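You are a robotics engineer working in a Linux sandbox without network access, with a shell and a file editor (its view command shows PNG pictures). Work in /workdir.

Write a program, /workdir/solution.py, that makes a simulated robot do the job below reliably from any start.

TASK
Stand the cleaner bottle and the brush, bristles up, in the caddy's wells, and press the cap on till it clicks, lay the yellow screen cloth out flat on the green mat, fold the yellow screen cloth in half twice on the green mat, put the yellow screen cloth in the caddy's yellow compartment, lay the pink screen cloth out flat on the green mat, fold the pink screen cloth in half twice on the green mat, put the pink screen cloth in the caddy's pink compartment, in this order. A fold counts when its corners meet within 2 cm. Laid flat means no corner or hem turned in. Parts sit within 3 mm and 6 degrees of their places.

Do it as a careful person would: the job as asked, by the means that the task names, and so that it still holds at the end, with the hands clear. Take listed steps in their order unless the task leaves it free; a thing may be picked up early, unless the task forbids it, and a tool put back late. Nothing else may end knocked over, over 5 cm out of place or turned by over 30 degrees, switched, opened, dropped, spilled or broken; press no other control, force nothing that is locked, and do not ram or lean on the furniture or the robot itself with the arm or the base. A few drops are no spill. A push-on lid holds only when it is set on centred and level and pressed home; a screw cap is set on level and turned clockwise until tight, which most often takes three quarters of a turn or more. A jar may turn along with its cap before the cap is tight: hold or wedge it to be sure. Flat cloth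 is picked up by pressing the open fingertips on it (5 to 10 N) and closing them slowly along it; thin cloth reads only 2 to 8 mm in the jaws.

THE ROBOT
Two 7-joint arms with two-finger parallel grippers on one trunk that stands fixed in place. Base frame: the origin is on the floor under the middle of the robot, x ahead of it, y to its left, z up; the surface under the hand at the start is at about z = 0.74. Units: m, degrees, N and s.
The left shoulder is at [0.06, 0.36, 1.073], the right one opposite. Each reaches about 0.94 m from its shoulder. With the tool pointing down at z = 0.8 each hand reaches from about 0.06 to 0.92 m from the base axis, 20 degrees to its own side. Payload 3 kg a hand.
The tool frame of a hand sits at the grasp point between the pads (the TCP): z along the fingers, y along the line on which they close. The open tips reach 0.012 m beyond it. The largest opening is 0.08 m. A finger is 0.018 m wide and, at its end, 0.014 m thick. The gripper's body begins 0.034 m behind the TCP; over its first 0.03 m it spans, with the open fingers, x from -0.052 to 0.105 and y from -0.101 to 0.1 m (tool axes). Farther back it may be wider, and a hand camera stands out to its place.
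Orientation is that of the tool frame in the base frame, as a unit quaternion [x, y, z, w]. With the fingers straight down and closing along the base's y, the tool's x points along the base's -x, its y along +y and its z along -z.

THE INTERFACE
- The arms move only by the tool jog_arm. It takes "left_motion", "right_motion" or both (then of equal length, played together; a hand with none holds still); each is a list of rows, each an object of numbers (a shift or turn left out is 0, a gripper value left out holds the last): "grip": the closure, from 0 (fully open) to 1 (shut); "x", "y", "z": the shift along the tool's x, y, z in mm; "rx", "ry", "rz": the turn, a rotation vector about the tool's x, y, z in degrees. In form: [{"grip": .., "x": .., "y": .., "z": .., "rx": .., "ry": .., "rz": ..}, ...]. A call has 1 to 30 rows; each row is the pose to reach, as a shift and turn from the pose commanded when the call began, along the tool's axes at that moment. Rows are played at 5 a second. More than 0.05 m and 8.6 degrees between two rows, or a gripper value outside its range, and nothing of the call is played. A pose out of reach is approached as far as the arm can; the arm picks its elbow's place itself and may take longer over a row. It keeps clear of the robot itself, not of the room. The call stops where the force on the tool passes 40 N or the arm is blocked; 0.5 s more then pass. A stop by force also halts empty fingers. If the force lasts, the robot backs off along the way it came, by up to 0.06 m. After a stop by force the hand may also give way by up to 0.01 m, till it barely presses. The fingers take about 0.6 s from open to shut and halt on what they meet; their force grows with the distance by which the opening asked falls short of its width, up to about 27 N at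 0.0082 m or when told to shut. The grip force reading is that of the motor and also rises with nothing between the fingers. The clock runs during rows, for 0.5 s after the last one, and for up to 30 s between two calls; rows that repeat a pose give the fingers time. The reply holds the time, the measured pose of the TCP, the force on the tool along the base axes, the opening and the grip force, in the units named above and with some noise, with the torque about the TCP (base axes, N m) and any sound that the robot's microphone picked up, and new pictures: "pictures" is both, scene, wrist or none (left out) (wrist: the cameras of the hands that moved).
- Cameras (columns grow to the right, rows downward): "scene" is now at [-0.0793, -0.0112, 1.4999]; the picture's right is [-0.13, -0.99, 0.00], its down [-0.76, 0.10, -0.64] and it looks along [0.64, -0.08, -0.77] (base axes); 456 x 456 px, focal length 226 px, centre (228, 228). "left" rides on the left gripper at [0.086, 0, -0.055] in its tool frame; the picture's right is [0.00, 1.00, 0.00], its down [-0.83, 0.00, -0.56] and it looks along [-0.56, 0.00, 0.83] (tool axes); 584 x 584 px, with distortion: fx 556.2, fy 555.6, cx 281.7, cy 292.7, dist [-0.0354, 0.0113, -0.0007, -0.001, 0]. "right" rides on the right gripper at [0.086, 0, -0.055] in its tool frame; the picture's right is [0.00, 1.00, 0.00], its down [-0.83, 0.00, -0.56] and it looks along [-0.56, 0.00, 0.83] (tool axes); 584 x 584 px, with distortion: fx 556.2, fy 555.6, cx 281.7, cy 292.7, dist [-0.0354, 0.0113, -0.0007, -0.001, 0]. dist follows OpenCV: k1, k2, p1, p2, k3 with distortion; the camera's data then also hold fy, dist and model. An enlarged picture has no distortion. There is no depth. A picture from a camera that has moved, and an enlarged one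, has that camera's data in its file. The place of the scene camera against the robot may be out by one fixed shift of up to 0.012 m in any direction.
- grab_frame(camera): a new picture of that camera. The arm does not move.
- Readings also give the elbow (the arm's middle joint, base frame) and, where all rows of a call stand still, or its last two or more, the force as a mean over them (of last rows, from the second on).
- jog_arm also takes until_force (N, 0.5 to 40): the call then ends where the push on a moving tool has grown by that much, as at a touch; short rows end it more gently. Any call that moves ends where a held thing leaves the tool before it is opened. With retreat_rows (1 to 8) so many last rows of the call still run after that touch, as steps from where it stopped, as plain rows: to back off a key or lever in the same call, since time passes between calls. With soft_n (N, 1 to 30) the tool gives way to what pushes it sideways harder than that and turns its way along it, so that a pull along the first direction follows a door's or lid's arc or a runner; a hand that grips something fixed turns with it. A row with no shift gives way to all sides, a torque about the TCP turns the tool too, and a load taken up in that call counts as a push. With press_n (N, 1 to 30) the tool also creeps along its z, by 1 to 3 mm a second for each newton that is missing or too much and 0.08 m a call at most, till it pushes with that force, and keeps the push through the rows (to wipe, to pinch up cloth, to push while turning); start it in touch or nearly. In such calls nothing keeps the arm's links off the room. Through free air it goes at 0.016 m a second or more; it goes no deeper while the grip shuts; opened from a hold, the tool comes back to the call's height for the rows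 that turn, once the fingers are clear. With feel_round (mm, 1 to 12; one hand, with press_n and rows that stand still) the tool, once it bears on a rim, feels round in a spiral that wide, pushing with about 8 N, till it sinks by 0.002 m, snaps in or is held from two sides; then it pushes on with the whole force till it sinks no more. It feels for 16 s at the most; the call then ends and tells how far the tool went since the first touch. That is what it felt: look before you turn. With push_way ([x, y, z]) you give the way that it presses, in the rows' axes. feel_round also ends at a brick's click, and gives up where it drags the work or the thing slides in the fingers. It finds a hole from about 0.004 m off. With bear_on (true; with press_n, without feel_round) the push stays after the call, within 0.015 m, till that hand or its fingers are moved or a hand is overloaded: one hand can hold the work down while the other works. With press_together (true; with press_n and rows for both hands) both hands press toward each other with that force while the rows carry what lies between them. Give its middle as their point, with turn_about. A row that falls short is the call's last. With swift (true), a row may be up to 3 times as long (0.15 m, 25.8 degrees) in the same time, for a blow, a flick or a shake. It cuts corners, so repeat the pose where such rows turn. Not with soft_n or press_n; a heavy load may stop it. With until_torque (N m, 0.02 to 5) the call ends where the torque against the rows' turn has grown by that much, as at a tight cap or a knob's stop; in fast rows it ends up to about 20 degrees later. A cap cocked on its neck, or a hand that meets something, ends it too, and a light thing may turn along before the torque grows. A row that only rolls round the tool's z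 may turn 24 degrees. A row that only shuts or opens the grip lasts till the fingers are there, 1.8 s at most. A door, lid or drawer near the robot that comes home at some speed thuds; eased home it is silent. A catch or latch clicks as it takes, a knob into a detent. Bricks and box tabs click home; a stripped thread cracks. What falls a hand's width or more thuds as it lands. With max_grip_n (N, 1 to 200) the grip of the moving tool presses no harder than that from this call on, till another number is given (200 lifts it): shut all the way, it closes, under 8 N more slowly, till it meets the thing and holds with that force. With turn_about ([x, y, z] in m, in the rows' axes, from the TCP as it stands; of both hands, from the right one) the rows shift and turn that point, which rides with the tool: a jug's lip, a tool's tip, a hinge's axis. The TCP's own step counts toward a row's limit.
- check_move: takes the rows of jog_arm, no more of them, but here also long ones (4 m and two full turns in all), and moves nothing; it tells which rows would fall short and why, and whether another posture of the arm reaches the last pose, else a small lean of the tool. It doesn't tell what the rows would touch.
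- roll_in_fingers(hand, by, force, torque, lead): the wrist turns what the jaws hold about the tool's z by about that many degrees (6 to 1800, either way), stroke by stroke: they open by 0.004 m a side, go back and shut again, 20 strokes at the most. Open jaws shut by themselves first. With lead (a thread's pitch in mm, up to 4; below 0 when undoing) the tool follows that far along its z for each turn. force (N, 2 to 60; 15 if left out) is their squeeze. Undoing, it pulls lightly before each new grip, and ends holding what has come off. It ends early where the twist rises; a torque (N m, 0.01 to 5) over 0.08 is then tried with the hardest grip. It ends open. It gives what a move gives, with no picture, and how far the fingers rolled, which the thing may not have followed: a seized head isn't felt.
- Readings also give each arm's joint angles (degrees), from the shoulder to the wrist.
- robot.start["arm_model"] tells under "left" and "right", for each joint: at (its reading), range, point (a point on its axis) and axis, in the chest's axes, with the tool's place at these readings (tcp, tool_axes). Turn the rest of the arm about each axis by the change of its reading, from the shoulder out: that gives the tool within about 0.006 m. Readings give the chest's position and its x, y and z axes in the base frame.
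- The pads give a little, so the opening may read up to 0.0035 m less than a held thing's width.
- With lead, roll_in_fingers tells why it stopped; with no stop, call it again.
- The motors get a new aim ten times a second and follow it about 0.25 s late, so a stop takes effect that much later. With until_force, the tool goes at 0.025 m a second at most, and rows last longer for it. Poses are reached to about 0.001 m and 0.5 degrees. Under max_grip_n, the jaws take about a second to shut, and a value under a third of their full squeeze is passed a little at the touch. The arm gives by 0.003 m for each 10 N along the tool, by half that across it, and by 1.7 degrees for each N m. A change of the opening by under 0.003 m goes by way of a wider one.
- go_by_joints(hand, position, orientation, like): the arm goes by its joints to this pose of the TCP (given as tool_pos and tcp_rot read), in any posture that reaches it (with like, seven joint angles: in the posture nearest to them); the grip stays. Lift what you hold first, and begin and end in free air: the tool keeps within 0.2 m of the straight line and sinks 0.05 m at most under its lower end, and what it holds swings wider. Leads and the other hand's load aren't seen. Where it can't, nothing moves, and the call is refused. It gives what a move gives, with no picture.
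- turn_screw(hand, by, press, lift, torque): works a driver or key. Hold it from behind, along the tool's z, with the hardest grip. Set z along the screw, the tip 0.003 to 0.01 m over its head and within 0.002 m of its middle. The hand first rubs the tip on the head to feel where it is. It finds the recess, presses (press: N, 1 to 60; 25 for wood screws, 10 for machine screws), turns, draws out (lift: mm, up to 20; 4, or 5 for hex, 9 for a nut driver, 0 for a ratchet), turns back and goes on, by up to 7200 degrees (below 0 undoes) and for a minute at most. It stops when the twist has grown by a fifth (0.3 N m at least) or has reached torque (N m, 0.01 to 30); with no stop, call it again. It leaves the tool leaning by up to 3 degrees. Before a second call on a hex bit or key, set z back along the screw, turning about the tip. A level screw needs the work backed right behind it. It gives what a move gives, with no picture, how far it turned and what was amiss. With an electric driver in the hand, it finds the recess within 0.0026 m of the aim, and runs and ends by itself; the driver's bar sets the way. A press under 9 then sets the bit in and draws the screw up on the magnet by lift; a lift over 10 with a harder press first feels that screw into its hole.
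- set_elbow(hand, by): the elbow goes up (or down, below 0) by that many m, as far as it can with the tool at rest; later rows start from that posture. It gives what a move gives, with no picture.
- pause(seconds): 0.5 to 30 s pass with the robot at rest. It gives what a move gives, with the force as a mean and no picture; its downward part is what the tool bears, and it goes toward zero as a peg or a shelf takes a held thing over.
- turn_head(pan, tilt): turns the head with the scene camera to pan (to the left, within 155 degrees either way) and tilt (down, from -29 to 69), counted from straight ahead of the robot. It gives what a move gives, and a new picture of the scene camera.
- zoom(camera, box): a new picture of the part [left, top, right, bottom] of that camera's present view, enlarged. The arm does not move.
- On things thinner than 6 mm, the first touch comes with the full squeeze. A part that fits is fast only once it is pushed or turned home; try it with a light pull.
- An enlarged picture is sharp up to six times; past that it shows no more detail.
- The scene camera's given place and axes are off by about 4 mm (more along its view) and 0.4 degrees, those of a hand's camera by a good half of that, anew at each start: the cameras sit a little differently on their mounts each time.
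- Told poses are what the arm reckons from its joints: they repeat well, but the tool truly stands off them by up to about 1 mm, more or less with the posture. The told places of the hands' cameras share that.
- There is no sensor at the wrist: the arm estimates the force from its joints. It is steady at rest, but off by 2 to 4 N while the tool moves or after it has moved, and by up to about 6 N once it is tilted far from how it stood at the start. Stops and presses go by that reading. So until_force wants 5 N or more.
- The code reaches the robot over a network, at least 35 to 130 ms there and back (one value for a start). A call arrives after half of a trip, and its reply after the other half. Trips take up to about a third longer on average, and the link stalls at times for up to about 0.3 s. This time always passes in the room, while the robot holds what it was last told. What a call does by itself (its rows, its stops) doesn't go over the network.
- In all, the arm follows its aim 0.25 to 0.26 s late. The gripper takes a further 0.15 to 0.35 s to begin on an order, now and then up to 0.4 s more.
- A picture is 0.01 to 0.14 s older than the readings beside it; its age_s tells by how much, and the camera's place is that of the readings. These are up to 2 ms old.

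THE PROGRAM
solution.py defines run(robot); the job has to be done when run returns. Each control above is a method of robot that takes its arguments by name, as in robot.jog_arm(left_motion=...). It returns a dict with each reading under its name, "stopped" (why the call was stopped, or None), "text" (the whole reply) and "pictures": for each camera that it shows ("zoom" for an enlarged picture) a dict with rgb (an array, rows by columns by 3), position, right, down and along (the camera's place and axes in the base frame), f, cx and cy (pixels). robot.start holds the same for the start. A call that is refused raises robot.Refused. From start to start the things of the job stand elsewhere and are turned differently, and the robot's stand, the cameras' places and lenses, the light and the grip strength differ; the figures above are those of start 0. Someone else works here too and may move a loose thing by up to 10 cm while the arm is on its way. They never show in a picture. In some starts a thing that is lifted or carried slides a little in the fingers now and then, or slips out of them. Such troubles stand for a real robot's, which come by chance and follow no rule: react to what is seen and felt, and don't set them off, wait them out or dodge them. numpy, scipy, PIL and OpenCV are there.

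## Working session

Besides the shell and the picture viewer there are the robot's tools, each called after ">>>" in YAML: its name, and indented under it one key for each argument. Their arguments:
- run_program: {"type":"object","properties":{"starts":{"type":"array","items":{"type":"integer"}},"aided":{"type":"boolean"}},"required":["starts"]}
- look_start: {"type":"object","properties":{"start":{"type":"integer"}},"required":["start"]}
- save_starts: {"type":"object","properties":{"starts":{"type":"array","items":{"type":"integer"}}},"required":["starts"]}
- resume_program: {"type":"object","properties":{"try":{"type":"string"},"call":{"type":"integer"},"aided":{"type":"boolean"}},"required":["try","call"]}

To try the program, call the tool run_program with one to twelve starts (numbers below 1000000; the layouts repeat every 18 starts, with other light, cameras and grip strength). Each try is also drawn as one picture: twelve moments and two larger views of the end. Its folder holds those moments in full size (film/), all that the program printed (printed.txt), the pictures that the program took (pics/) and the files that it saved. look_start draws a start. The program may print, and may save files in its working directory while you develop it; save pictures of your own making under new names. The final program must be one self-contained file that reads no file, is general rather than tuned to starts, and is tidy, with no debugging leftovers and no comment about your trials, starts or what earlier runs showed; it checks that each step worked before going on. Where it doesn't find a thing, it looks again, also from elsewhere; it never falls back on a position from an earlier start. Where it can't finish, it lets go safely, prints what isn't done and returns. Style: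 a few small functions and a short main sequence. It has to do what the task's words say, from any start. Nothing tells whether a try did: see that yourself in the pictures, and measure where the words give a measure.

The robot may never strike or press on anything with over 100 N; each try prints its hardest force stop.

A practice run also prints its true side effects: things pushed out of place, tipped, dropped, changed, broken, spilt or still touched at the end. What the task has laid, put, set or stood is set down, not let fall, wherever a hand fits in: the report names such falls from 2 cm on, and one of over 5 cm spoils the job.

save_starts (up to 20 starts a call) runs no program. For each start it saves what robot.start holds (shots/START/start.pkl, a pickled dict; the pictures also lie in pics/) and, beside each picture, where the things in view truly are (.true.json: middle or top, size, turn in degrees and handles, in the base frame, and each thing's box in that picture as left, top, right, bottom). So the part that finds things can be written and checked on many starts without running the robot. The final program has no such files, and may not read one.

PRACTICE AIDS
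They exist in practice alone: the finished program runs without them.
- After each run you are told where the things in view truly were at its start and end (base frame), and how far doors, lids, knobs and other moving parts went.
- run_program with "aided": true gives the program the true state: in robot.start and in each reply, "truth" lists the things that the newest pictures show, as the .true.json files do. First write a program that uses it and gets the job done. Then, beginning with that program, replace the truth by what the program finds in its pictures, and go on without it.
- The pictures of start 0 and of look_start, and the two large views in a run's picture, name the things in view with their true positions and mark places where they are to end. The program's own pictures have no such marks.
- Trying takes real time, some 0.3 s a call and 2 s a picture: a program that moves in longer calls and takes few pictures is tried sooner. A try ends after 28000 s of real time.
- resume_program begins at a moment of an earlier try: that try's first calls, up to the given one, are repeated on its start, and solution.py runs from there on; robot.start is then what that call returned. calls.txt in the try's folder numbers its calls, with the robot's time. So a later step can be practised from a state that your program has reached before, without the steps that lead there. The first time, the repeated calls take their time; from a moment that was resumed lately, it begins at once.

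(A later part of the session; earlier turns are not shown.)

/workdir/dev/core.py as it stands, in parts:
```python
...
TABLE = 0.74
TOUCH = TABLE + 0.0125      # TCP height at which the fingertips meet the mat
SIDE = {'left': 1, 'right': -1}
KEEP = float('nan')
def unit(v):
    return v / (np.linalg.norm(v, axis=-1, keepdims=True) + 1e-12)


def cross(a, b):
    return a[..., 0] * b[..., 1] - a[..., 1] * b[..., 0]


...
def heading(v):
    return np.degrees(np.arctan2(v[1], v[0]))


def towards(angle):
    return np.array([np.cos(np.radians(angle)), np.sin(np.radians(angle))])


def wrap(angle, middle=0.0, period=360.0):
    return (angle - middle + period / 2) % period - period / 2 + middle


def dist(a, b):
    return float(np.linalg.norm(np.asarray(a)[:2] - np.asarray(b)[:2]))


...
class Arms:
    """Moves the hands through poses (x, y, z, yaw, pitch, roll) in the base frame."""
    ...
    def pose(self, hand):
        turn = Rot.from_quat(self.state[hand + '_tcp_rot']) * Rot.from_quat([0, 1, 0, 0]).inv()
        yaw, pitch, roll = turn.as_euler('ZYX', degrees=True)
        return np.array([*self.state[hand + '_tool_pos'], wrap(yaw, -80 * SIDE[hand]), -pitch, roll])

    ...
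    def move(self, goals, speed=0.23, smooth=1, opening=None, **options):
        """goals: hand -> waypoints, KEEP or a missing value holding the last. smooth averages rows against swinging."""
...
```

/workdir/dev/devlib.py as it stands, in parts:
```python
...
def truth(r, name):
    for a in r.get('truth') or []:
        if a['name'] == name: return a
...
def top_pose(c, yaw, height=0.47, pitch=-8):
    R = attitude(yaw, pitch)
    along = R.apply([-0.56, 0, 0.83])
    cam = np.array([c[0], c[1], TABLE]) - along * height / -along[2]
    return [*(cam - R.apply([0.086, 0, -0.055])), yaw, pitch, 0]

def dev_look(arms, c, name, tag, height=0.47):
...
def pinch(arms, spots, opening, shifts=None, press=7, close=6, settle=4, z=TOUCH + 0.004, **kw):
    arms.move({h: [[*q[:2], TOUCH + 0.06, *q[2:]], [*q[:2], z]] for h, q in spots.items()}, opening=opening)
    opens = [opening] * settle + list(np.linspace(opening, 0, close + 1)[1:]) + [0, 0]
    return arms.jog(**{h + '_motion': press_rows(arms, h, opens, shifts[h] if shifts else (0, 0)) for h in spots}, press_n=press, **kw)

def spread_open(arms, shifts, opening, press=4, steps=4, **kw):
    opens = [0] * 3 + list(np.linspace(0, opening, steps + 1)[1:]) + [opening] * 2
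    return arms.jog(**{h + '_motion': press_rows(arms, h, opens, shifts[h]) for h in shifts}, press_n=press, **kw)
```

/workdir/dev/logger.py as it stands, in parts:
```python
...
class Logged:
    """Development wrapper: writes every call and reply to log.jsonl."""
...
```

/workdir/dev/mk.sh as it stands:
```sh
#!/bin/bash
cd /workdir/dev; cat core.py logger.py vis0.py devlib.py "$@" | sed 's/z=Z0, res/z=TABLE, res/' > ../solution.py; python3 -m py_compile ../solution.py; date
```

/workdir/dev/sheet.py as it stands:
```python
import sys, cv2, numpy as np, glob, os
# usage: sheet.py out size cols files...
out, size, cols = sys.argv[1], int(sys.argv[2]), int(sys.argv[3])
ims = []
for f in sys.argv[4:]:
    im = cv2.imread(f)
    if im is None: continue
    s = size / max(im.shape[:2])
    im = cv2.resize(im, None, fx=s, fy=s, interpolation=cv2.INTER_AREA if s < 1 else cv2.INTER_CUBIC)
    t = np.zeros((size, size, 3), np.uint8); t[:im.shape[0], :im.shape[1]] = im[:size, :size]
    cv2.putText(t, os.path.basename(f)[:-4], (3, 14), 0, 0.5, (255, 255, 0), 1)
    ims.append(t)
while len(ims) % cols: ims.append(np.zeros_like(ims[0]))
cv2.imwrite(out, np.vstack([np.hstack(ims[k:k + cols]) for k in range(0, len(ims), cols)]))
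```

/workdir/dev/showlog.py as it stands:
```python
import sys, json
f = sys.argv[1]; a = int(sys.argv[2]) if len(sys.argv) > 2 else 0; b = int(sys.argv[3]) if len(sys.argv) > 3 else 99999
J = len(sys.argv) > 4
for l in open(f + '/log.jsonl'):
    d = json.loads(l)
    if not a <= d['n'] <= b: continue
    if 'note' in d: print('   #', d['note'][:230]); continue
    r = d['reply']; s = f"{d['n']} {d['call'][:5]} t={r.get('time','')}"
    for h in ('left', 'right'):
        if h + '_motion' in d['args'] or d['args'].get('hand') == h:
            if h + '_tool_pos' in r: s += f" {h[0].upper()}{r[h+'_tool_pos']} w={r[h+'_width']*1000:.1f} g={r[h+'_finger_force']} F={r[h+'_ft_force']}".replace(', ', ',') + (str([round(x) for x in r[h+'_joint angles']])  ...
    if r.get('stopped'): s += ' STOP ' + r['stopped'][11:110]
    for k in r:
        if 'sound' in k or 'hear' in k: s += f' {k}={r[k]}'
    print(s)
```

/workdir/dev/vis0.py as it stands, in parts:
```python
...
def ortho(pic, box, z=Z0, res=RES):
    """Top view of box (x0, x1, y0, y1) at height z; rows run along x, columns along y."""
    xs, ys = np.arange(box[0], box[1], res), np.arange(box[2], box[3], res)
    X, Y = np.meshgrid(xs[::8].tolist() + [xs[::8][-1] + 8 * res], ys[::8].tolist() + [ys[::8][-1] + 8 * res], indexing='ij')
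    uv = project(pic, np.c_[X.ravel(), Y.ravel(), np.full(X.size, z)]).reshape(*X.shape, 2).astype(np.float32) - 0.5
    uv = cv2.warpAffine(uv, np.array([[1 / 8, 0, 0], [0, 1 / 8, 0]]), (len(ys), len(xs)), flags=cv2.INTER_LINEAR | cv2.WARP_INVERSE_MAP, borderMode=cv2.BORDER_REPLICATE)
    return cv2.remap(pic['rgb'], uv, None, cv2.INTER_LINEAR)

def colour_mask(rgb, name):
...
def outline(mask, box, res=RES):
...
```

```bash
cd /workdir
cat >> dev/devlib.py <<'EOF'

def quad(ring):
    """Corners, counter-clockwise, of the four straight sides that fit an outline."""
    box = cv2.boxPoints(cv2.minAreaRect(ring.astype(np.float32))).astype(float)
    if cross(box[1] - box[0], box[2] - box[1]) < 0:
        box = box[::-1]
    lines = []
    for a, b in zip(box, np.roll(box, -1, axis=0)):
        along, length = unit(b - a), dist(a, b)
        t, depth = (ring - a) @ along / length, cross(along, ring - a)
        near = ring[(t > 0.1) & (t < 0.9) & (depth < 0.05)]
        lines.append(cv2.fitLine(near.astype(np.float32) * 1000, cv2.DIST_L1, 0, 0.01, 0.001).ravel())
    return np.array([(p[2:] + p[:2] * cross(q[2:] - p[2:], q[:2]) / cross(p[:2], q[:2])) / 1000
                     for p, q in zip(np.roll(lines, 1, axis=0), lines)])

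def dev_quad(arms, c, name, tag):
    K, op = dev_look(arms, c, name, tag)
    box = (c[0] - 0.22, c[0] + 0.22, c[1] - 0.22, c[1] + 0.22)
    Q = [quad(outline(colour_mask(ortho(arms.state['pictures'][h], box, TABLE + 0.002), name), box)) for h in SIDE]
    Q[1] = np.array([Q[1][np.argmin(np.linalg.norm(Q[1] - q, axis=1))] for q in Q[0]])
    print(tag, K.tolist(), op, 'sides', np.linalg.norm(np.diff(np.r_[Q[0], Q[0][:1]], axis=0), axis=1).round(3))
    return (Q[0] + Q[1]) / 2

def pair(mid, angle, gap, z, pitch=0):
    u = towards(angle - 90)
    return {h: (*(np.asarray(mid) - SIDE[h] * u * gap / 2), z, angle - 90 * SIDE[h], pitch) for h in SIDE}
def pairs(*ps):
    return {h: [p[h] for p in ps] for h in SIDE}

def fold(arms, L, R, angle, spine, d, pitch, op, inset=0.016, pics=None):
    a0 = wrap(heading(R - L) + 90); gap = dist(L, R) - 2 * inset; c = (L + R) / 2
    sp = {h: [q[0], q[1], q[3], q[4]] for h, q in pair(c, a0, gap + 0.007 * (pitch > 0), 0, pitch).items()}
    gap += 0.007 * (pitch > 0)
    r = pinch(arms, sp, op, press=8, close=8, z=TOUCH + 0.007, pictures=pics or 'none', max_grip_n=200)
    w0 = r['left_width'], r['right_width']
    r = arms.move(pairs(pair(c, a0, gap, 0.90, pitch)), speed=0.12, smooth=3, opening=0, max_grip_n=20, pictures=pics or 'none')
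    print('w', w0, r['left_width'], r['right_width'])
    end = spine - d * op * 0.4
    arms.move(pairs(*[pair(end - d * back, angle, gap, z, pitch) for back, z in ((0.21, 0.90), (0.16, 0.86), (0.03, 0.775), (0, TOUCH + 0.007))]), speed=0.1, smooth=4, pictures=pics or 'none')
    arms.move({h: [arms.pose(h)] for h in SIDE}, opening=0.07, pictures=pics or 'none')
    arms.move(pairs(pair(end, angle, gap, 0.84, pitch)))
EOF
cat > dev/e8.py <<'EOF'
def run(robot):
    robot = Logged(robot)
    arms = Arms(robot)
    mx, my = 0.657, -0.125
    F = np.array([mx - 0.08, my + 0.19])
    Q = dev_quad(arms, F, 'yellow', 'o0')
    M = (Q + np.roll(Q, -1, 0)) / 2
    d = towards(-50)
    fold(arms, M[np.argmax(M[:, 1])], M[np.argmin(M[:, 1])], -50, F + 0.075 * d, d, 0, 0.06)
    Q = dev_quad(arms, F, 'yellow', 'o1')
    M = (Q + np.roll(Q, -1, 0)) / 2
    k = M @ d
    d = towards(180)
    fold(arms, M[np.argmin(k)], M[np.argmax(k)], 0, F + 0.1 * d, d, 10, 0.06, pics='wrist')
    Q = dev_quad(arms, F, 'yellow', 'o2')
EOF
dev/mk.sh e8.py
```

```text
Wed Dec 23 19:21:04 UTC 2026
```

>>> resume_program:
  try: "runs/013_start6"
  call: 27
  aided: true

```text
start 6: the program ran to its end; ended at 127 s after 15 calls; force stops 0; side effects: none; picture: runs/017_start6/film.png
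truly, at the start (base frame, m): cleaning caddy middle [0.636, -0.284, 0.758], turned -89.0 degrees; screen cleaner bottle middle [0.586, -0.285, 0.803], turned -89.0 degrees; dusting brush middle [0.685, -0.223, 0.791], turned -89.0 degrees; bottle cap middle [0.49, -0.222, 0.76], turned 91.0 degrees; yellow screen cloth middle [0.538, 0.308, 0.758], its own corners [[0.478, 0.239, 0.741], [0.527, 0.314, 0.741], [0.584, 0.408, 0.741], [0.621, 0.335, 0.753]], 21% lying open; green mat top [0.657, -0.125, 0.74], turned -90.0 degrees; caddy's yellow compartment top [0.538, -0.259, 0.744], turned -89.0 degrees; pink screen cloth middle [0.819, 0.345, 0.759], its own corners [[0.737, 0.296, 0.775], [0.736, 0.402, 0.741], [0.779, 0.456, 0.768], [0.885, 0.268, 0.752]], 30% lying open; caddy's pink compartment top [0.732, -0.255, 0.744], turned -89.0 degrees; orange t-shirt middle [0.621, -0.596, 0.793], its own corners (two of the hem, then the upper outer ends) [[0.741, -0.576, 0.795], [0.737, -0.641, 0.79], [0.65, -0.667, 0.791], [0.655, -0.525, 0.793]], the middle of its top edge [0.746, -0.597, 0.789], 28% lying open; folded orange t-shirt middle [0.63, -0.603, 0.771], turned -89.0 degrees; folded orange t-shirt middle [0.639, -0.598, 0.75], turned -91.0 degrees
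truly, at the end (base frame, m): cleaning caddy middle [0.636, -0.284, 0.758], turned -89.0 degrees; screen cleaner bottle middle [0.586, -0.285, 0.803], turned -89.0 degrees; dusting brush middle [0.685, -0.223, 0.791], turned -89.0 degrees; bottle cap middle [0.49, -0.222, 0.76], turned 91.0 degrees; yellow screen cloth middle [0.585, 0.057, 0.748], its own corners [[0.643, 0.135, 0.741], [0.646, 0.134, 0.743], [0.674, 0.085, 0.747], [0.642, 0.071, 0.741]], 28% lying open; green mat top [0.657, -0.125, 0.74], turned -90.0 degrees; caddy's yellow compartment top [0.538, -0.259, 0.744], turned -89.0 degrees; pink screen cloth middle [0.819, 0.345, 0.759], its own corners [[0.737, 0.296, 0.775], [0.736, 0.402, 0.741], [0.779, 0.456, 0.768], [0.885, 0.268, 0.752]], 30% lying open; caddy's pink compartment top [0.732, -0.255, 0.744], turned -89.0 degrees
o0 [[0.42, -0.079, 0.741], [0.425, 0.213, 0.741], [0.716, 0.213, 0.745], [0.706, -0.068, 0.752]] 0.99 sides [0.299 0.29  0.298 0.299]
w (0.0031, 0.0072) 0.0026 0.0026
o1 [[0.413, 0.021, 0.741], [0.635, 0.213, 0.741], [0.647, 0.215, 0.741], [0.425, 0.028, 0.741]] 0.53 sides [0.148 0.302 0.153 0.312]
w (0.0028, 0.0042) 0.0026 0.0038
o2 [[0.643, 0.135, 0.741], [0.646, 0.134, 0.743], [0.674, 0.085, 0.747], [0.642, 0.071, 0.741]] 0.28 sides [0.152 0.173 0.163 0.156]
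```

```bash
cd /workdir; R=runs/017_start6; python3 dev/showlog.py $R 0 99 | cut -c1-170 | tail -8; python3 dev/sheet.py view/a.png 300 6 $(ls $R/pics/*right.png | tail -5 | head -4) $R/o1.png $R/o1r.png  $(ls $R/pics/*left.png | tail -5| head -4)  $R/o2.png $R/o2r.png
```

```text
9 jog_a t=108.2 L[0.5327,0.1143,0.7597] w=59.5 g=0.1 F=[0.7,1.8,0.7] R[0.6136,0.0186,0.7595] w=60.0 g=0.0 F=[0.2,0.0,-1.1]
10 jog_a t=112.0 L[0.5324,0.1126,0.7557] w=2.8 g=19.2 F=[-0.6,-0.2,7.5] R[0.6142,0.0207,0.7549] w=4.2 g=24.7 F=[2.9,0.4,6.7]
11 jog_a t=114.4 L[0.5333,0.1144,0.8967] w=2.6 g=19.1 F=[0.2,1.4,1.1] R[0.612,0.0188,0.895] w=3.8 g=25.1 F=[0.7,0.7,-1.9]
12 jog_a t=120.0 L[0.502,0.1278,0.7593] w=2.8 g=18.7 F=[1.6,1.1,0.9] R[0.5025,0.0033,0.7627] w=4.6 g=25.0 F=[3.2,0.6,5.8]
13 jog_a t=123.2 L[0.5021,0.1273,0.76] w=69.7 g=0.1 F=[0.3,0.9,0.4] R[0.5027,0.0033,0.7652] w=69.6 g=0.0 F=[0.7,0.3,-0.5]
14 jog_a t=124.2 L[0.5008,0.1279,0.8392] w=69.7 g=0.0 F=[0.4,0.3,1.2] R[0.4998,0.0018,0.8348] w=69.6 g=0.0 F=[-0.7,-0.3,-3.2]
15 jog_a t=126.5 L[0.5771,0.216,1.1437] w=79.7 g=0.0 F=[-0.6,0.6,1.7] R[0.577,-0.0864,1.1439] w=79.6 g=0.1 F=[0.7,0.4,-0.4]
   # o2 [[0.643, 0.135, 0.741], [0.646, 0.134, 0.743], [0.674, 0.085, 0.747], [0.642, 0.071, 0.741]] 0.28
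```

View /workdir/view/a.png

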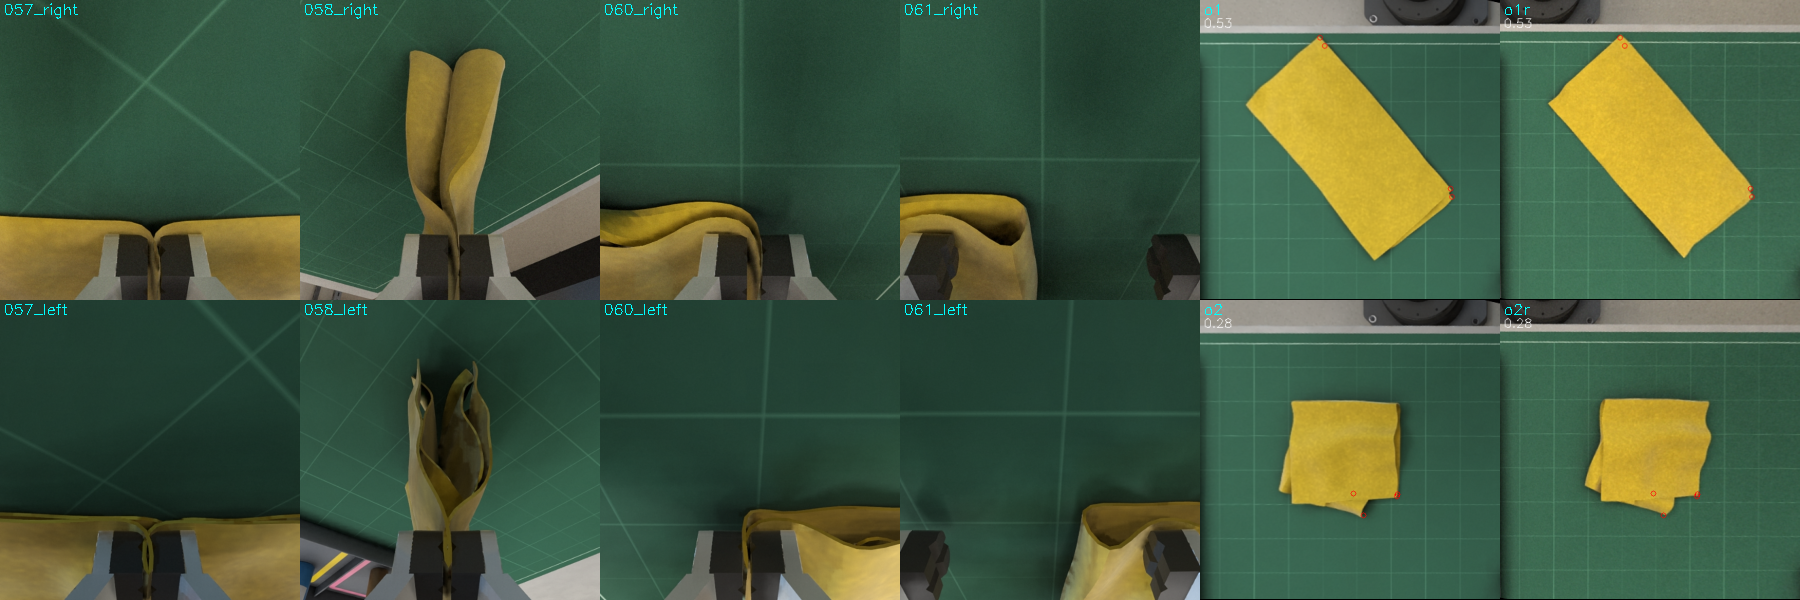

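```bash
cd /workdir; python3 - <<'EOF'
import cv2, numpy as np
fs = ['runs/017_start6/pics/057_left.png','runs/017_start6/pics/057_right.png','runs/015_start6/pics/058_left.png']
ims=[cv2.resize(cv2.imread(f)[370:584,190:390],None,fx=3,fy=3,interpolation=cv2.INTER_CUBIC) for f in fs]
cv2.imwrite('view/a.png', np.clip(np.hstack(ims)*1.5,0,255).astype(np.uint8))
EOF
```

```text
(no output)
```

View /workdir/view/a.png

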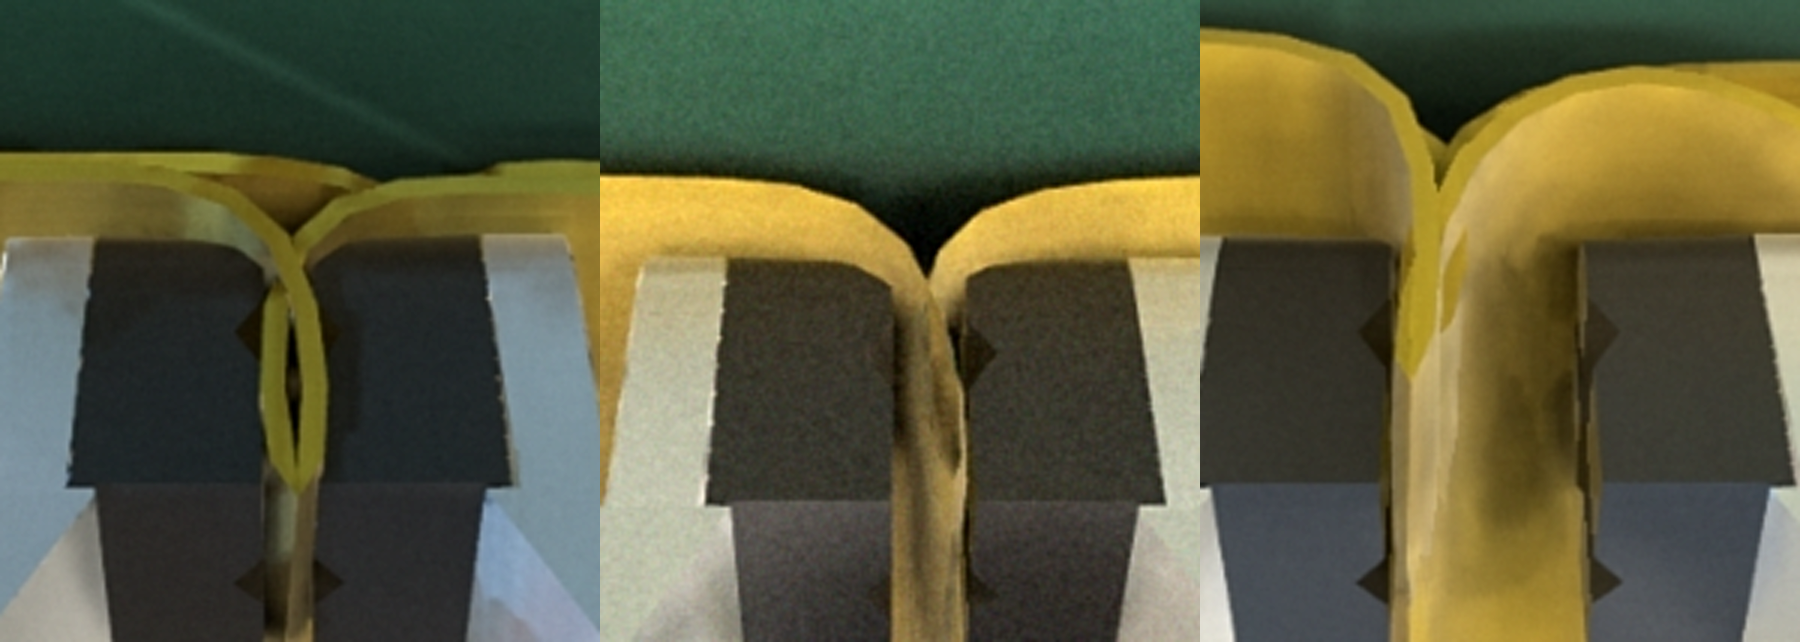

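```bash
cd /workdir; cat > dev/e8.py <<'EOF'
def run(robot):
    robot = Logged(robot)
    arms = Arms(robot)
    A, B = np.array([0.419, 0.024]), np.array([0.641, 0.214])
    t = unit(B - A); n = np.array([t[1], -t[0]]); M = (A + B) / 2
    arms.move({'right': [(0.45, -0.35, 1.1, 60, 0)], 'left': [(*M, 0.95, heading(n), 0)]})
    for s, op, pr, cl, pitch, b in [(0.085, 0.06, 12, 8, 10, 0.014), (-0.085, 0.06, 8, 20, 10, 0.014), (0, 0.08, 8, 10, 10, 0.014),
                                    (0.085, 0.06, 8, 8, 0, 0.016), (-0.085, 0.06, 5, 8, 10, 0.014), (0, 0.06, 12, 8, 0, 0.03)]:
        p = M + s * t + b * n
        r = pinch(arms, {'left': [*p, heading(n), pitch]}, op, pictures='wrist', press=pr, close=cl, z=TOUCH + 0.007, max_grip_n=25)
        print(s, op, pr, cl, pitch, b, '->', r['left_width'], r['left_finger_force'], r['left_tool_pos'][2], r['left_ft_force'][2], r['time'])
        spread_open(arms, {'left': (0, 0)}, op, press=8, steps=6, pictures='wrist')
        arms.move({'left': [(KEEP, KEEP, 0.80)]})
EOF
dev/mk.sh e8.py
```

```text
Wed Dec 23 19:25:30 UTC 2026
```

>>> resume_program:
  try: "runs/017_start6"
  call: 35
  aided: true

```text
start 6: the program ran to its end; ended at 162 s after 25 calls; force stops 0; side effects: none; picture: runs/018_start6/film.png
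truly, at the start (base frame, m): cleaning caddy middle [0.636, -0.284, 0.758], turned -89.0 degrees; screen cleaner bottle middle [0.586, -0.285, 0.803], turned -89.0 degrees; dusting brush middle [0.685, -0.223, 0.791], turned -89.0 degrees; bottle cap middle [0.49, -0.222, 0.76], turned 91.0 degrees; yellow screen cloth middle [0.538, 0.308, 0.758], its own corners [[0.478, 0.239, 0.741], [0.527, 0.314, 0.741], [0.584, 0.408, 0.741], [0.621, 0.335, 0.753]], 21% lying open; green mat top [0.657, -0.125, 0.74], turned -90.0 degrees; caddy's yellow compartment top [0.538, -0.259, 0.744], turned -89.0 degrees; pink screen cloth middle [0.819, 0.345, 0.759], its own corners [[0.737, 0.296, 0.775], [0.736, 0.402, 0.741], [0.779, 0.456, 0.768], [0.885, 0.268, 0.752]], 30% lying open; caddy's pink compartment top [0.732, -0.255, 0.744], turned -89.0 degrees; orange t-shirt middle [0.621, -0.596, 0.793], its own corners (two of the hem, then the upper outer ends) [[0.741, -0.576, 0.795], [0.737, -0.641, 0.79], [0.65, -0.667, 0.791], [0.655, -0.525, 0.793]], the middle of its top edge [0.746, -0.597, 0.789], 28% lying open; folded orange t-shirt middle [0.63, -0.603, 0.771], turned -89.0 degrees; folded orange t-shirt middle [0.639, -0.598, 0.75], turned -91.0 degrees
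truly, at the end (base frame, m): cleaning caddy middle [0.636, -0.284, 0.758], turned -89.0 degrees; screen cleaner bottle middle [0.586, -0.285, 0.803], turned -89.0 degrees; dusting brush middle [0.685, -0.223, 0.791], turned -89.0 degrees; bottle cap middle [0.49, -0.222, 0.76], turned 91.0 degrees; yellow screen cloth middle [0.573, 0.077, 0.744], its own corners [[0.421, 0.044, 0.743], [0.63, 0.214, 0.741], [0.651, 0.219, 0.741], [0.425, 0.045, 0.741]], 49% lying open; green mat top [0.657, -0.125, 0.74], turned -90.0 degrees; caddy's yellow compartment top [0.538, -0.259, 0.744], turned -89.0 degrees; pink screen cloth middle [0.819, 0.345, 0.759], its own corners [[0.737, 0.296, 0.775], [0.736, 0.402, 0.741], [0.779, 0.456, 0.768], [0.885, 0.268, 0.752]], 30% lying open; caddy's pink compartment top [0.732, -0.255, 0.744], turned -89.0 degrees; orange t-shirt middle [0.621, -0.596, 0.793], its own corners (two of the hem, then the upper outer ends) [[0.741, -0.576, 0.795], [0.737, -0.641, 0.79], [0.65, -0.667, 0.791], [0.655, -0.525, 0.793]], the middle of its top edge [0.746, -0.597, 0.789], 28% lying open
0.085 0.06 12 8 10 0.014 -> 0.005 4.1 0.7559 11.8 112.7
-0.085 0.06 8 20 10 0.014 -> 0.0034 3.2 0.7563 7.1 123.7
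0 0.08 8 10 10 0.014 -> 0.0044 18.1 0.7561 9.0 132.7
0.085 0.06 8 8 0 0.016 -> 0.0025 25.2 0.7547 7.4 141.3
-0.085 0.06 5 8 10 0.014 -> 0.014 24.4 0.7563 4.8 149.9
0 0.06 12 8 0 0.03 -> 0.0142 24.1 0.7544 12.2 158.2
```

```bash
cd /workdir; R=runs/018_start6; python3 - <<'EOF'
import cv2, numpy as np, glob
fs = sorted(glob.glob('runs/018_start6/pics/*left.png'))[-12:]
ims=[cv2.imread(f)[324:584,82:482] for f in fs]
rows=[np.hstack(ims[i:i+4]) for i in (0,4,8)]
cv2.imwrite('view/a.png', np.clip(np.vstack(rows)*1.3,0,255).astype(np.uint8))
EOF
```

```text
(no output)
```

View /workdir/view/a.png

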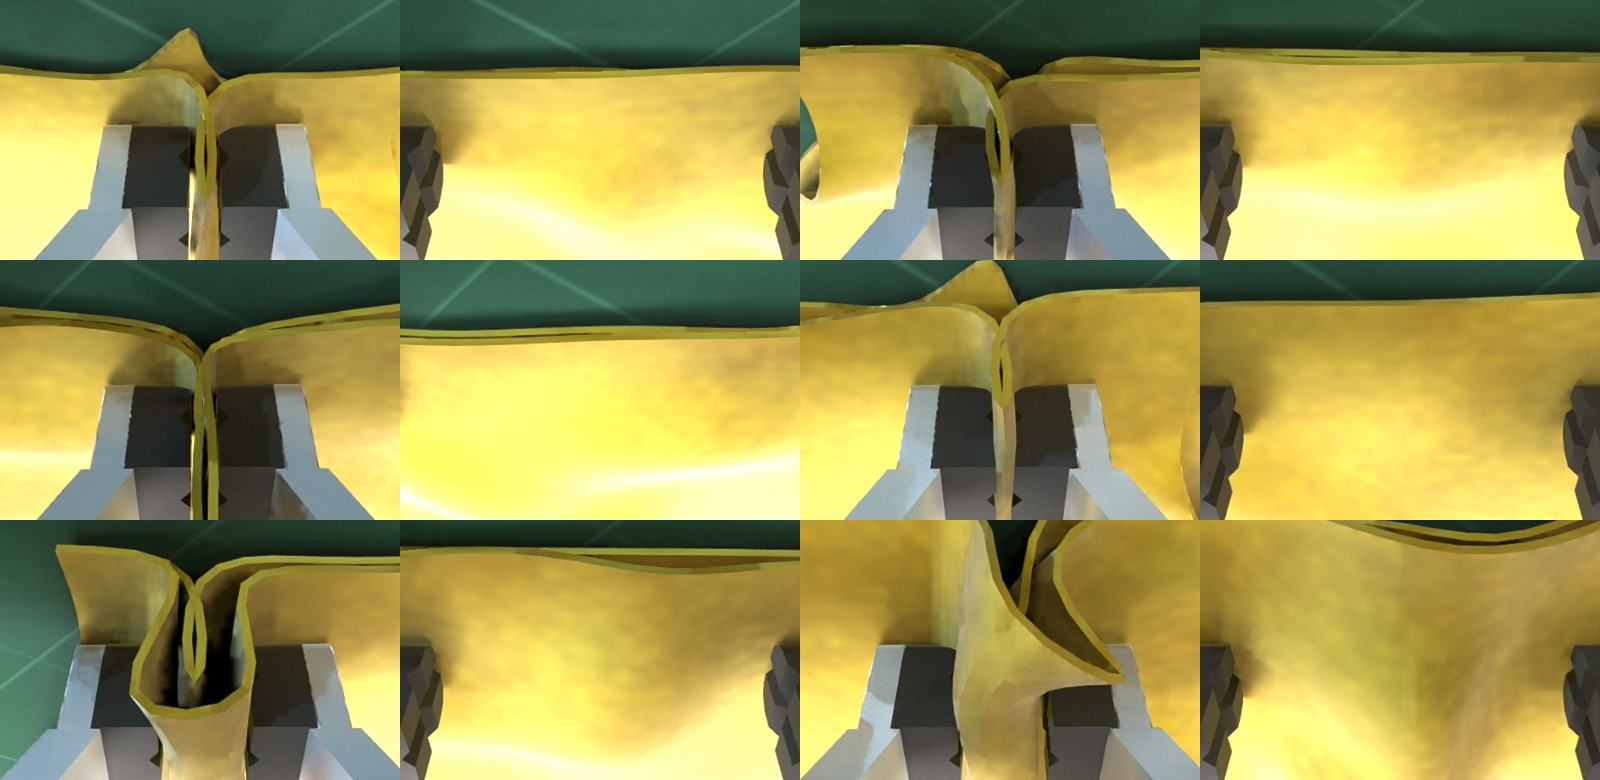

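```bash
cd /workdir
cat > dev/e8.py <<'EOF'
def run(robot):
    robot = Logged(robot)
    arms = Arms(robot)
    mx, my = 0.657, -0.125
    F = np.array([mx - 0.08, my + 0.19])
    Q = dev_quad(arms, F, 'yellow', 'o1')
    M = (Q + np.roll(Q, -1, 0)) / 2
    k = M @ towards(-50)
    d = towards(180)
    fold(arms, M[np.argmin(k)], M[np.argmax(k)], 0, F + 0.1 * d, d, 10, 0.08, inset=0.018, pics='wrist')
    Q = dev_quad(arms, F, 'yellow', 'o2')
EOF
dev/mk.sh e8.py
```

```text
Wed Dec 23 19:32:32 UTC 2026
```

>>> resume_program:
  try: "runs/017_start6"
  call: 35
  aided: true

```text
start 6: the program ran to its end; ended at 127 s after 8 calls; force stops 0; side effects: none; picture: runs/019_start6/film.png
truly, at the start (base frame, m): cleaning caddy middle [0.636, -0.284, 0.758], turned -89.0 degrees; screen cleaner bottle middle [0.586, -0.285, 0.803], turned -89.0 degrees; dusting brush middle [0.685, -0.223, 0.791], turned -89.0 degrees; bottle cap middle [0.49, -0.222, 0.76], turned 91.0 degrees; yellow screen cloth middle [0.538, 0.308, 0.758], its own corners [[0.478, 0.239, 0.741], [0.527, 0.314, 0.741], [0.584, 0.408, 0.741], [0.621, 0.335, 0.753]], 21% lying open; green mat top [0.657, -0.125, 0.74], turned -90.0 degrees; caddy's yellow compartment top [0.538, -0.259, 0.744], turned -89.0 degrees; pink screen cloth middle [0.819, 0.345, 0.759], its own corners [[0.737, 0.296, 0.775], [0.736, 0.402, 0.741], [0.779, 0.456, 0.768], [0.885, 0.268, 0.752]], 30% lying open; caddy's pink compartment top [0.732, -0.255, 0.744], turned -89.0 degrees; orange t-shirt middle [0.621, -0.596, 0.793], its own corners (two of the hem, then the upper outer ends) [[0.741, -0.576, 0.795], [0.737, -0.641, 0.79], [0.65, -0.667, 0.791], [0.655, -0.525, 0.793]],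 the middle of its top edge [0.746, -0.597, 0.789], 28% lying open; folded orange t-shirt middle [0.63, -0.603, 0.771], turned -89.0 degrees; folded orange t-shirt middle [0.639, -0.598, 0.75], turned -91.0 degrees
truly, at the end (base frame, m): cleaning caddy middle [0.636, -0.284, 0.758], turned -89.0 degrees; screen cleaner bottle middle [0.586, -0.285, 0.803], turned -89.0 degrees; dusting brush middle [0.685, -0.223, 0.791], turned -89.0 degrees; bottle cap middle [0.49, -0.222, 0.76], turned 91.0 degrees; yellow screen cloth middle [0.557, 0.065, 0.746], its own corners [[0.612, 0.137, 0.741], [0.624, 0.137, 0.742], [0.64, 0.13, 0.743], [0.632, 0.105, 0.741]], 27% lying open; green mat top [0.657, -0.125, 0.74], turned -90.0 degrees; caddy's yellow compartment top [0.538, -0.259, 0.744], turned -89.0 degrees; pink screen cloth middle [0.819, 0.345, 0.759], its own corners [[0.737, 0.296, 0.775], [0.736, 0.402, 0.741], [0.779, 0.456, 0.768], [0.885, 0.268, 0.752]], 30% lying open; caddy's pink compartment top [0.732, -0.255, 0.744], turned -89.0 degrees
o1 [[0.413, 0.021, 0.741], [0.635, 0.213, 0.741], [0.647, 0.215, 0.741], [0.425, 0.028, 0.741]] 0.53 sides [0.147 0.302 0.153 0.312]
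w (0.005, 0.0056) 0.0041 0.004
o2 [[0.612, 0.137, 0.741], [0.624, 0.137, 0.742], [0.64, 0.13, 0.743], [0.632, 0.105, 0.741]] 0.27 sides [0.155 0.163 0.166 0.146]
```

```bash
cd /workdir; R=runs/019_start6; python3 dev/showlog.py $R 0 99 | cut -c1-170 | tail -8; python3 dev/sheet.py view/a.png 300 5 $(ls $R/pics/*right.png | tail -5 | head -4) $R/o2r.png  $(ls $R/pics/*left.png | tail -5| head -4)  $R/o2.png
```

```text
2 jog_a t=109.5 L[0.5333,0.1115,0.76] w=79.8 g=0.1 F=[0.1,1.7,2.0] R[0.6139,0.0199,0.7599] w=80.0 g=0.0 F=[0.7,0.4,0.0]
3 jog_a t=113.6 L[0.5351,0.1104,0.756] w=5.0 g=3.6 F=[0.7,1.3,7.8] R[0.6141,0.0223,0.755] w=5.6 g=3.9 F=[1.6,0.1,6.9]
4 jog_a t=116.0 L[0.5346,0.112,0.8967] w=4.1 g=25.3 F=[0.9,-1.2,1.6] R[0.6117,0.0207,0.8947] w=4.0 g=23.1 F=[-0.3,1.8,-2.3]
5 jog_a t=121.6 L[0.5083,0.1256,0.761] w=4.2 g=24.6 F=[1.0,-2.6,3.0] R[0.5097,0.0052,0.7617] w=4.4 g=23.5 F=[1.8,2.6,4.0]
6 jog_a t=123.6 L[0.5082,0.1258,0.7601] w=70.2 g=0.1 F=[-0.2,0.5,1.5] R[0.51,0.005,0.7621] w=70.6 g=0.0 F=[0.7,-0.1,-1.3]
7 jog_a t=124.7 L[0.5093,0.1255,0.8394] w=70.2 g=0.1 F=[-0.4,1.1,1.1] R[0.5081,0.0047,0.8367] w=70.6 g=0.1 F=[0.6,0.9,-0.3]
8 jog_a t=126.9 L[0.5774,0.2183,1.1439] w=80.0 g=0.0 F=[0.4,0.5,0.3] R[0.5765,-0.0869,1.1439] w=80.0 g=0.1 F=[1.2,1.2,-1.3]
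   # o2 [[0.612, 0.137, 0.741], [0.624, 0.137, 0.742], [0.64, 0.13, 0.743], [0.632, 0.105, 0.741]] 0.27
```

View /workdir/view/a.png

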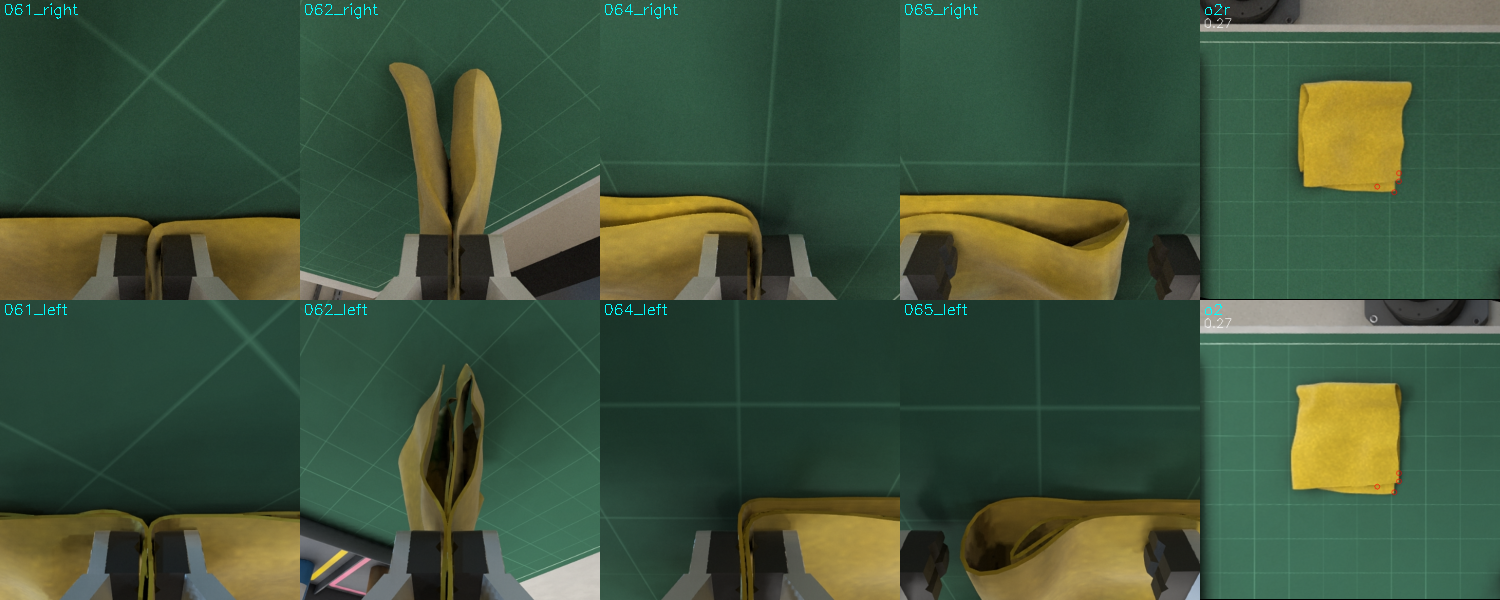

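```bash
cd /workdir
cat > dev/e9.py <<'EOF'
def run(robot):
    robot = Logged(robot)
    arms = Arms(robot)
    mx, my = truth(robot.start, 'green mat')['top'][:2]
    c = np.array([mx - 0.06, my + 0.17])
    for th, h, pitch in ((50, 0.30, 0), (0, 0.47, -8), (-50, 0.30, 0)):
        arms.move({k: [top_pose(c, th - 90 * SIDE[k], h, pitch)] for k in SIDE}, opening=0.08, pictures='wrist')
    cad = np.array(truth(robot.start, 'cleaning caddy')['centre'][:2])
    arms.move({'left': [top_pose((mx - 0.1, my + 0.43), -90, 0.5, -30)], 'right': [top_pose(cad, 90, 0.5, -30)]}, pictures='both')
    arms.move({'right': [top_pose(cad + (0, -0.09), 90, 0.26, -30)]}, pictures='wrist')
    arms.move({'right': [top_pose(cad + (-0.05, -0.02), 0, 0.30, 0)]}, pictures='wrist')
    arms.move({'right': [(cad[0] - 0.09, cad[1] + 0.0, 0.90, 90, 15)]}, pictures='wrist')
    json_dump = _json.dump(robot.start['truth'], open('truth.json', 'w'))
EOF
dev/mk.sh e9.py
```

```text
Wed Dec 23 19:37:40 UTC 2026
```

>>> run_program:
  starts: [4,15,7]
  aided: true

```text
start 4: the program ran to its end; ended at 19 s after 7 calls; force stops 0; side effects: none; picture: runs/020_start4/film.png
truly, at the start (base frame, m): cleaning caddy middle [0.638, -0.298, 0.758], turned -96.0 degrees; screen cleaner bottle middle [0.588, -0.292, 0.803], turned -96.0 degrees; dusting brush middle [0.694, -0.244, 0.791], turned -96.0 degrees; bottle cap middle [0.501, -0.217, 0.76], turned 84.0 degrees; yellow screen cloth middle [0.489, 0.308, 0.758], its own corners [[0.429, 0.238, 0.741], [0.477, 0.314, 0.741], [0.534, 0.408, 0.741], [0.571, 0.335, 0.753]], 21% lying open; green mat top [0.607, -0.125, 0.74], turned -90.0 degrees; caddy's yellow compartment top [0.545, -0.26, 0.744], turned -96.0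 degrees; pink screen cloth middle [0.725, 0.304, 0.761], its own corners [[0.634, 0.255, 0.741], [0.67, 0.363, 0.742], [0.682, 0.403, 0.769], [0.799, 0.228, 0.767]], 27% lying open; caddy's pink compartment top [0.737, -0.282, 0.744], turned -96.0 degrees
truly, at the end (base frame, m): cleaning caddy middle [0.638, -0.298, 0.758], turned -96.0 degrees; screen cleaner bottle middle [0.588, -0.292, 0.803], turned -96.0 degrees; dusting brush middle [0.694, -0.244, 0.791], turned -96.0 degrees; bottle cap middle [0.501, -0.217, 0.76], turned 84.0 degrees; yellow screen cloth middle [0.489, 0.308, 0.758], its own corners [[0.429, 0.238, 0.741], [0.477, 0.314, 0.741], [0.534, 0.408, 0.741], [0.571, 0.335, 0.753]], 21% lying open; green mat top [0.607, -0.125, 0.74], turned -90.0 degrees; caddy's yellow compartment top [0.545, -0.26, 0.744], turned -96.0 degrees; pink screen cloth middle [0.725, 0.304, 0.761], its own corners [[0.634, 0.255, 0.741], [0.67, 0.363, 0.742], [0.682, 0.403, 0.769], [0.799, 0.228, 0.767]], 27% lying open; caddy's pink compartment top [0.737, -0.282, 0.744], turned -96.0 degrees; orange t-shirt middle [0.57, -0.597, 0.793], its own corners (two of the hem, then the upper outer ends) [[0.691, -0.576, 0.795], [0.687, -0.641, 0.79], [0.6, -0.668, 0.791], [0.605, -0.525, 0.793]], the middle of its top edge [0.696, -0.597, 0.789], 28% lying open; folded orange t-shirt middle [0.58, -0.603, 0.771], turned -89.0 degrees; folded orange t-shirt middle [0.588, -0.598, 0.75], turned -91.0 degrees

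start 15: the program ran to its end; ended at 21 s after 7 calls; force stops 0; side effects: none; picture: runs/020_start15/film.png
truly, at the start (base frame, m): cleaning caddy middle [0.693, -0.237, 0.758], turned -76.0 degrees; screen cleaner bottle middle [0.645, -0.249, 0.803], turned -76.0 degrees; dusting brush middle [0.727, -0.166, 0.791], turned -76.0 degrees; bottle cap middle [0.537, -0.21, 0.76], turned 104.0 degrees; yellow screen cloth middle [0.538, 0.358, 0.758], its own corners [[0.478, 0.289, 0.741], [0.527, 0.364, 0.741], [0.584, 0.458, 0.741], [0.621, 0.385, 0.753]], 21% lying open; green mat top [0.657, -0.075, 0.74], turned -90.0 degrees; caddy's yellow compartment top [0.593, -0.235, 0.744], turned -76.0 degrees; pink screen cloth middle [0.813, 0.392, 0.758], its own corners [[0.737, 0.334, 0.775], [0.748, 0.464, 0.741], [0.778, 0.507, 0.743], [0.87, 0.329, 0.765]], 31% lying open; orange t-shirt middle [0.621, -0.546, 0.793], its own corners (two of the hem, then the upper outer ends) [[0.741, -0.526, 0.795], [0.737, -0.591, 0.79], [0.65, -0.617, 0.791], [0.655, -0.475, 0.793]], the middle of its top edge [0.746, -0.547, 0.789], 28% lying open; folded orange t-shirt middle [0.63, -0.553, 0.771], turned -89.0 degrees; folded orange t-shirt middle [0.639, -0.548, 0.75], turned -91.0 degrees
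truly, at the end (base frame, m): cleaning caddy middle [0.693, -0.237, 0.758], turned -76.0 degrees; screen cleaner bottle middle [0.645, -0.249, 0.803], turned -76.0 degrees; dusting brush middle [0.727, -0.166, 0.791], turned -76.0 degrees; bottle cap middle [0.537, -0.21, 0.76], turned 104.0 degrees; yellow screen cloth middle [0.538, 0.358, 0.758], its own corners [[0.478, 0.289, 0.741], [0.527, 0.364, 0.741], [0.584, 0.458, 0.741], [0.621, 0.385, 0.753]], 21% lying open; green mat top [0.657, -0.075, 0.74], turned -90.0 degrees; caddy's yellow compartment top [0.593, -0.235, 0.744], turned -76.0 degrees; pink screen cloth middle [0.813, 0.392, 0.758], its own corners [[0.737, 0.334, 0.775], [0.748, 0.464, 0.741], [0.778, 0.507, 0.743], [0.87, 0.329, 0.765]], 31% lying open; orange t-shirt middle [0.621, -0.546, 0.793], its own corners (two of the hem, then the upper outer ends) [[0.741, -0.526, 0.795], [0.737, -0.591, 0.79], [0.65, -0.617, 0.791], [0.655, -0.475, 0.793]], the middle of its top edge [0.746, -0.547, 0.789], 28% lying open; folded orange t-shirt middle [0.63, -0.553, 0.771], turned -89.0 degrees; folded orange t-shirt middle [0.639, -0.548, 0.75], turned -91.0 degrees

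start 7: the program ran to its end; ended at 19 s after 7 calls; force stops 0; side effects: none; picture: runs/020_start7/film.png
truly, at the start (base frame, m): cleaning caddy middle [0.521, -0.233, 0.758], turned -89.0 degrees; screen cleaner bottle middle [0.471, -0.234, 0.803], turned -89.0 degrees; dusting brush middle [0.57, -0.172, 0.791], turned -89.0 degrees; bottle cap middle [0.375, -0.17, 0.76], turned 91.0 degrees; yellow screen cloth middle [0.388, 0.358, 0.758], its own corners [[0.328, 0.289, 0.741], [0.377, 0.364, 0.741], [0.434, 0.458, 0.741], [0.471, 0.385, 0.753]], 21% lying open; green mat top [0.507, -0.075, 0.74], turned -90.0 degrees; caddy's yellow compartment top [0.424, -0.207, 0.744], turned -89.0 degrees; pink screen cloth middle [0.702, 0.387, 0.757], its own corners [[0.633, 0.277, 0.742], [0.615, 0.44, 0.741], [0.643, 0.466, 0.742], [0.766, 0.389, 0.741]], 38% lying open; caddy's pink compartment top [0.618, -0.204, 0.744], turned -89.0 degrees
truly, at the end (base frame, m): cleaning caddy middle [0.521, -0.233, 0.758], turned -89.0 degrees; screen cleaner bottle middle [0.471, -0.234, 0.803], turned -89.0 degrees; dusting brush middle [0.57, -0.172, 0.791], turned -89.0 degrees; bottle cap middle [0.375, -0.17, 0.76], turned 91.0 degrees; yellow screen cloth middle [0.388, 0.358, 0.758], its own corners [[0.328, 0.289, 0.741], [0.377, 0.364, 0.741], [0.434, 0.458, 0.741], [0.471, 0.385, 0.753]], 21% lying open; green mat top [0.507, -0.075, 0.74], turned -90.0 degrees; caddy's yellow compartment top [0.424, -0.207, 0.744], turned -89.0 degrees; pink screen cloth middle [0.702, 0.387, 0.757], its own corners [[0.633, 0.277, 0.742], [0.615, 0.44, 0.741], [0.643, 0.466, 0.742], [0.766, 0.389, 0.741]], 38% lying open; caddy's pink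 compartment top [0.618, -0.204, 0.744], turned -89.0 degrees; orange t-shirt middle [0.471, -0.547, 0.793], its own corners (two of the hem, then the upper outer ends) [[0.591, -0.526, 0.795], [0.587, -0.591, 0.79], [0.5, -0.617, 0.791], [0.505, -0.475, 0.793]], the middle of its top edge [0.596, -0.547, 0.789], 28% lying open; folded orange t-shirt middle [0.48, -0.553, 0.771], turned -89.0 degrees; folded orange t-shirt middle [0.489, -0.548, 0.75], turned -91.0 degrees
```

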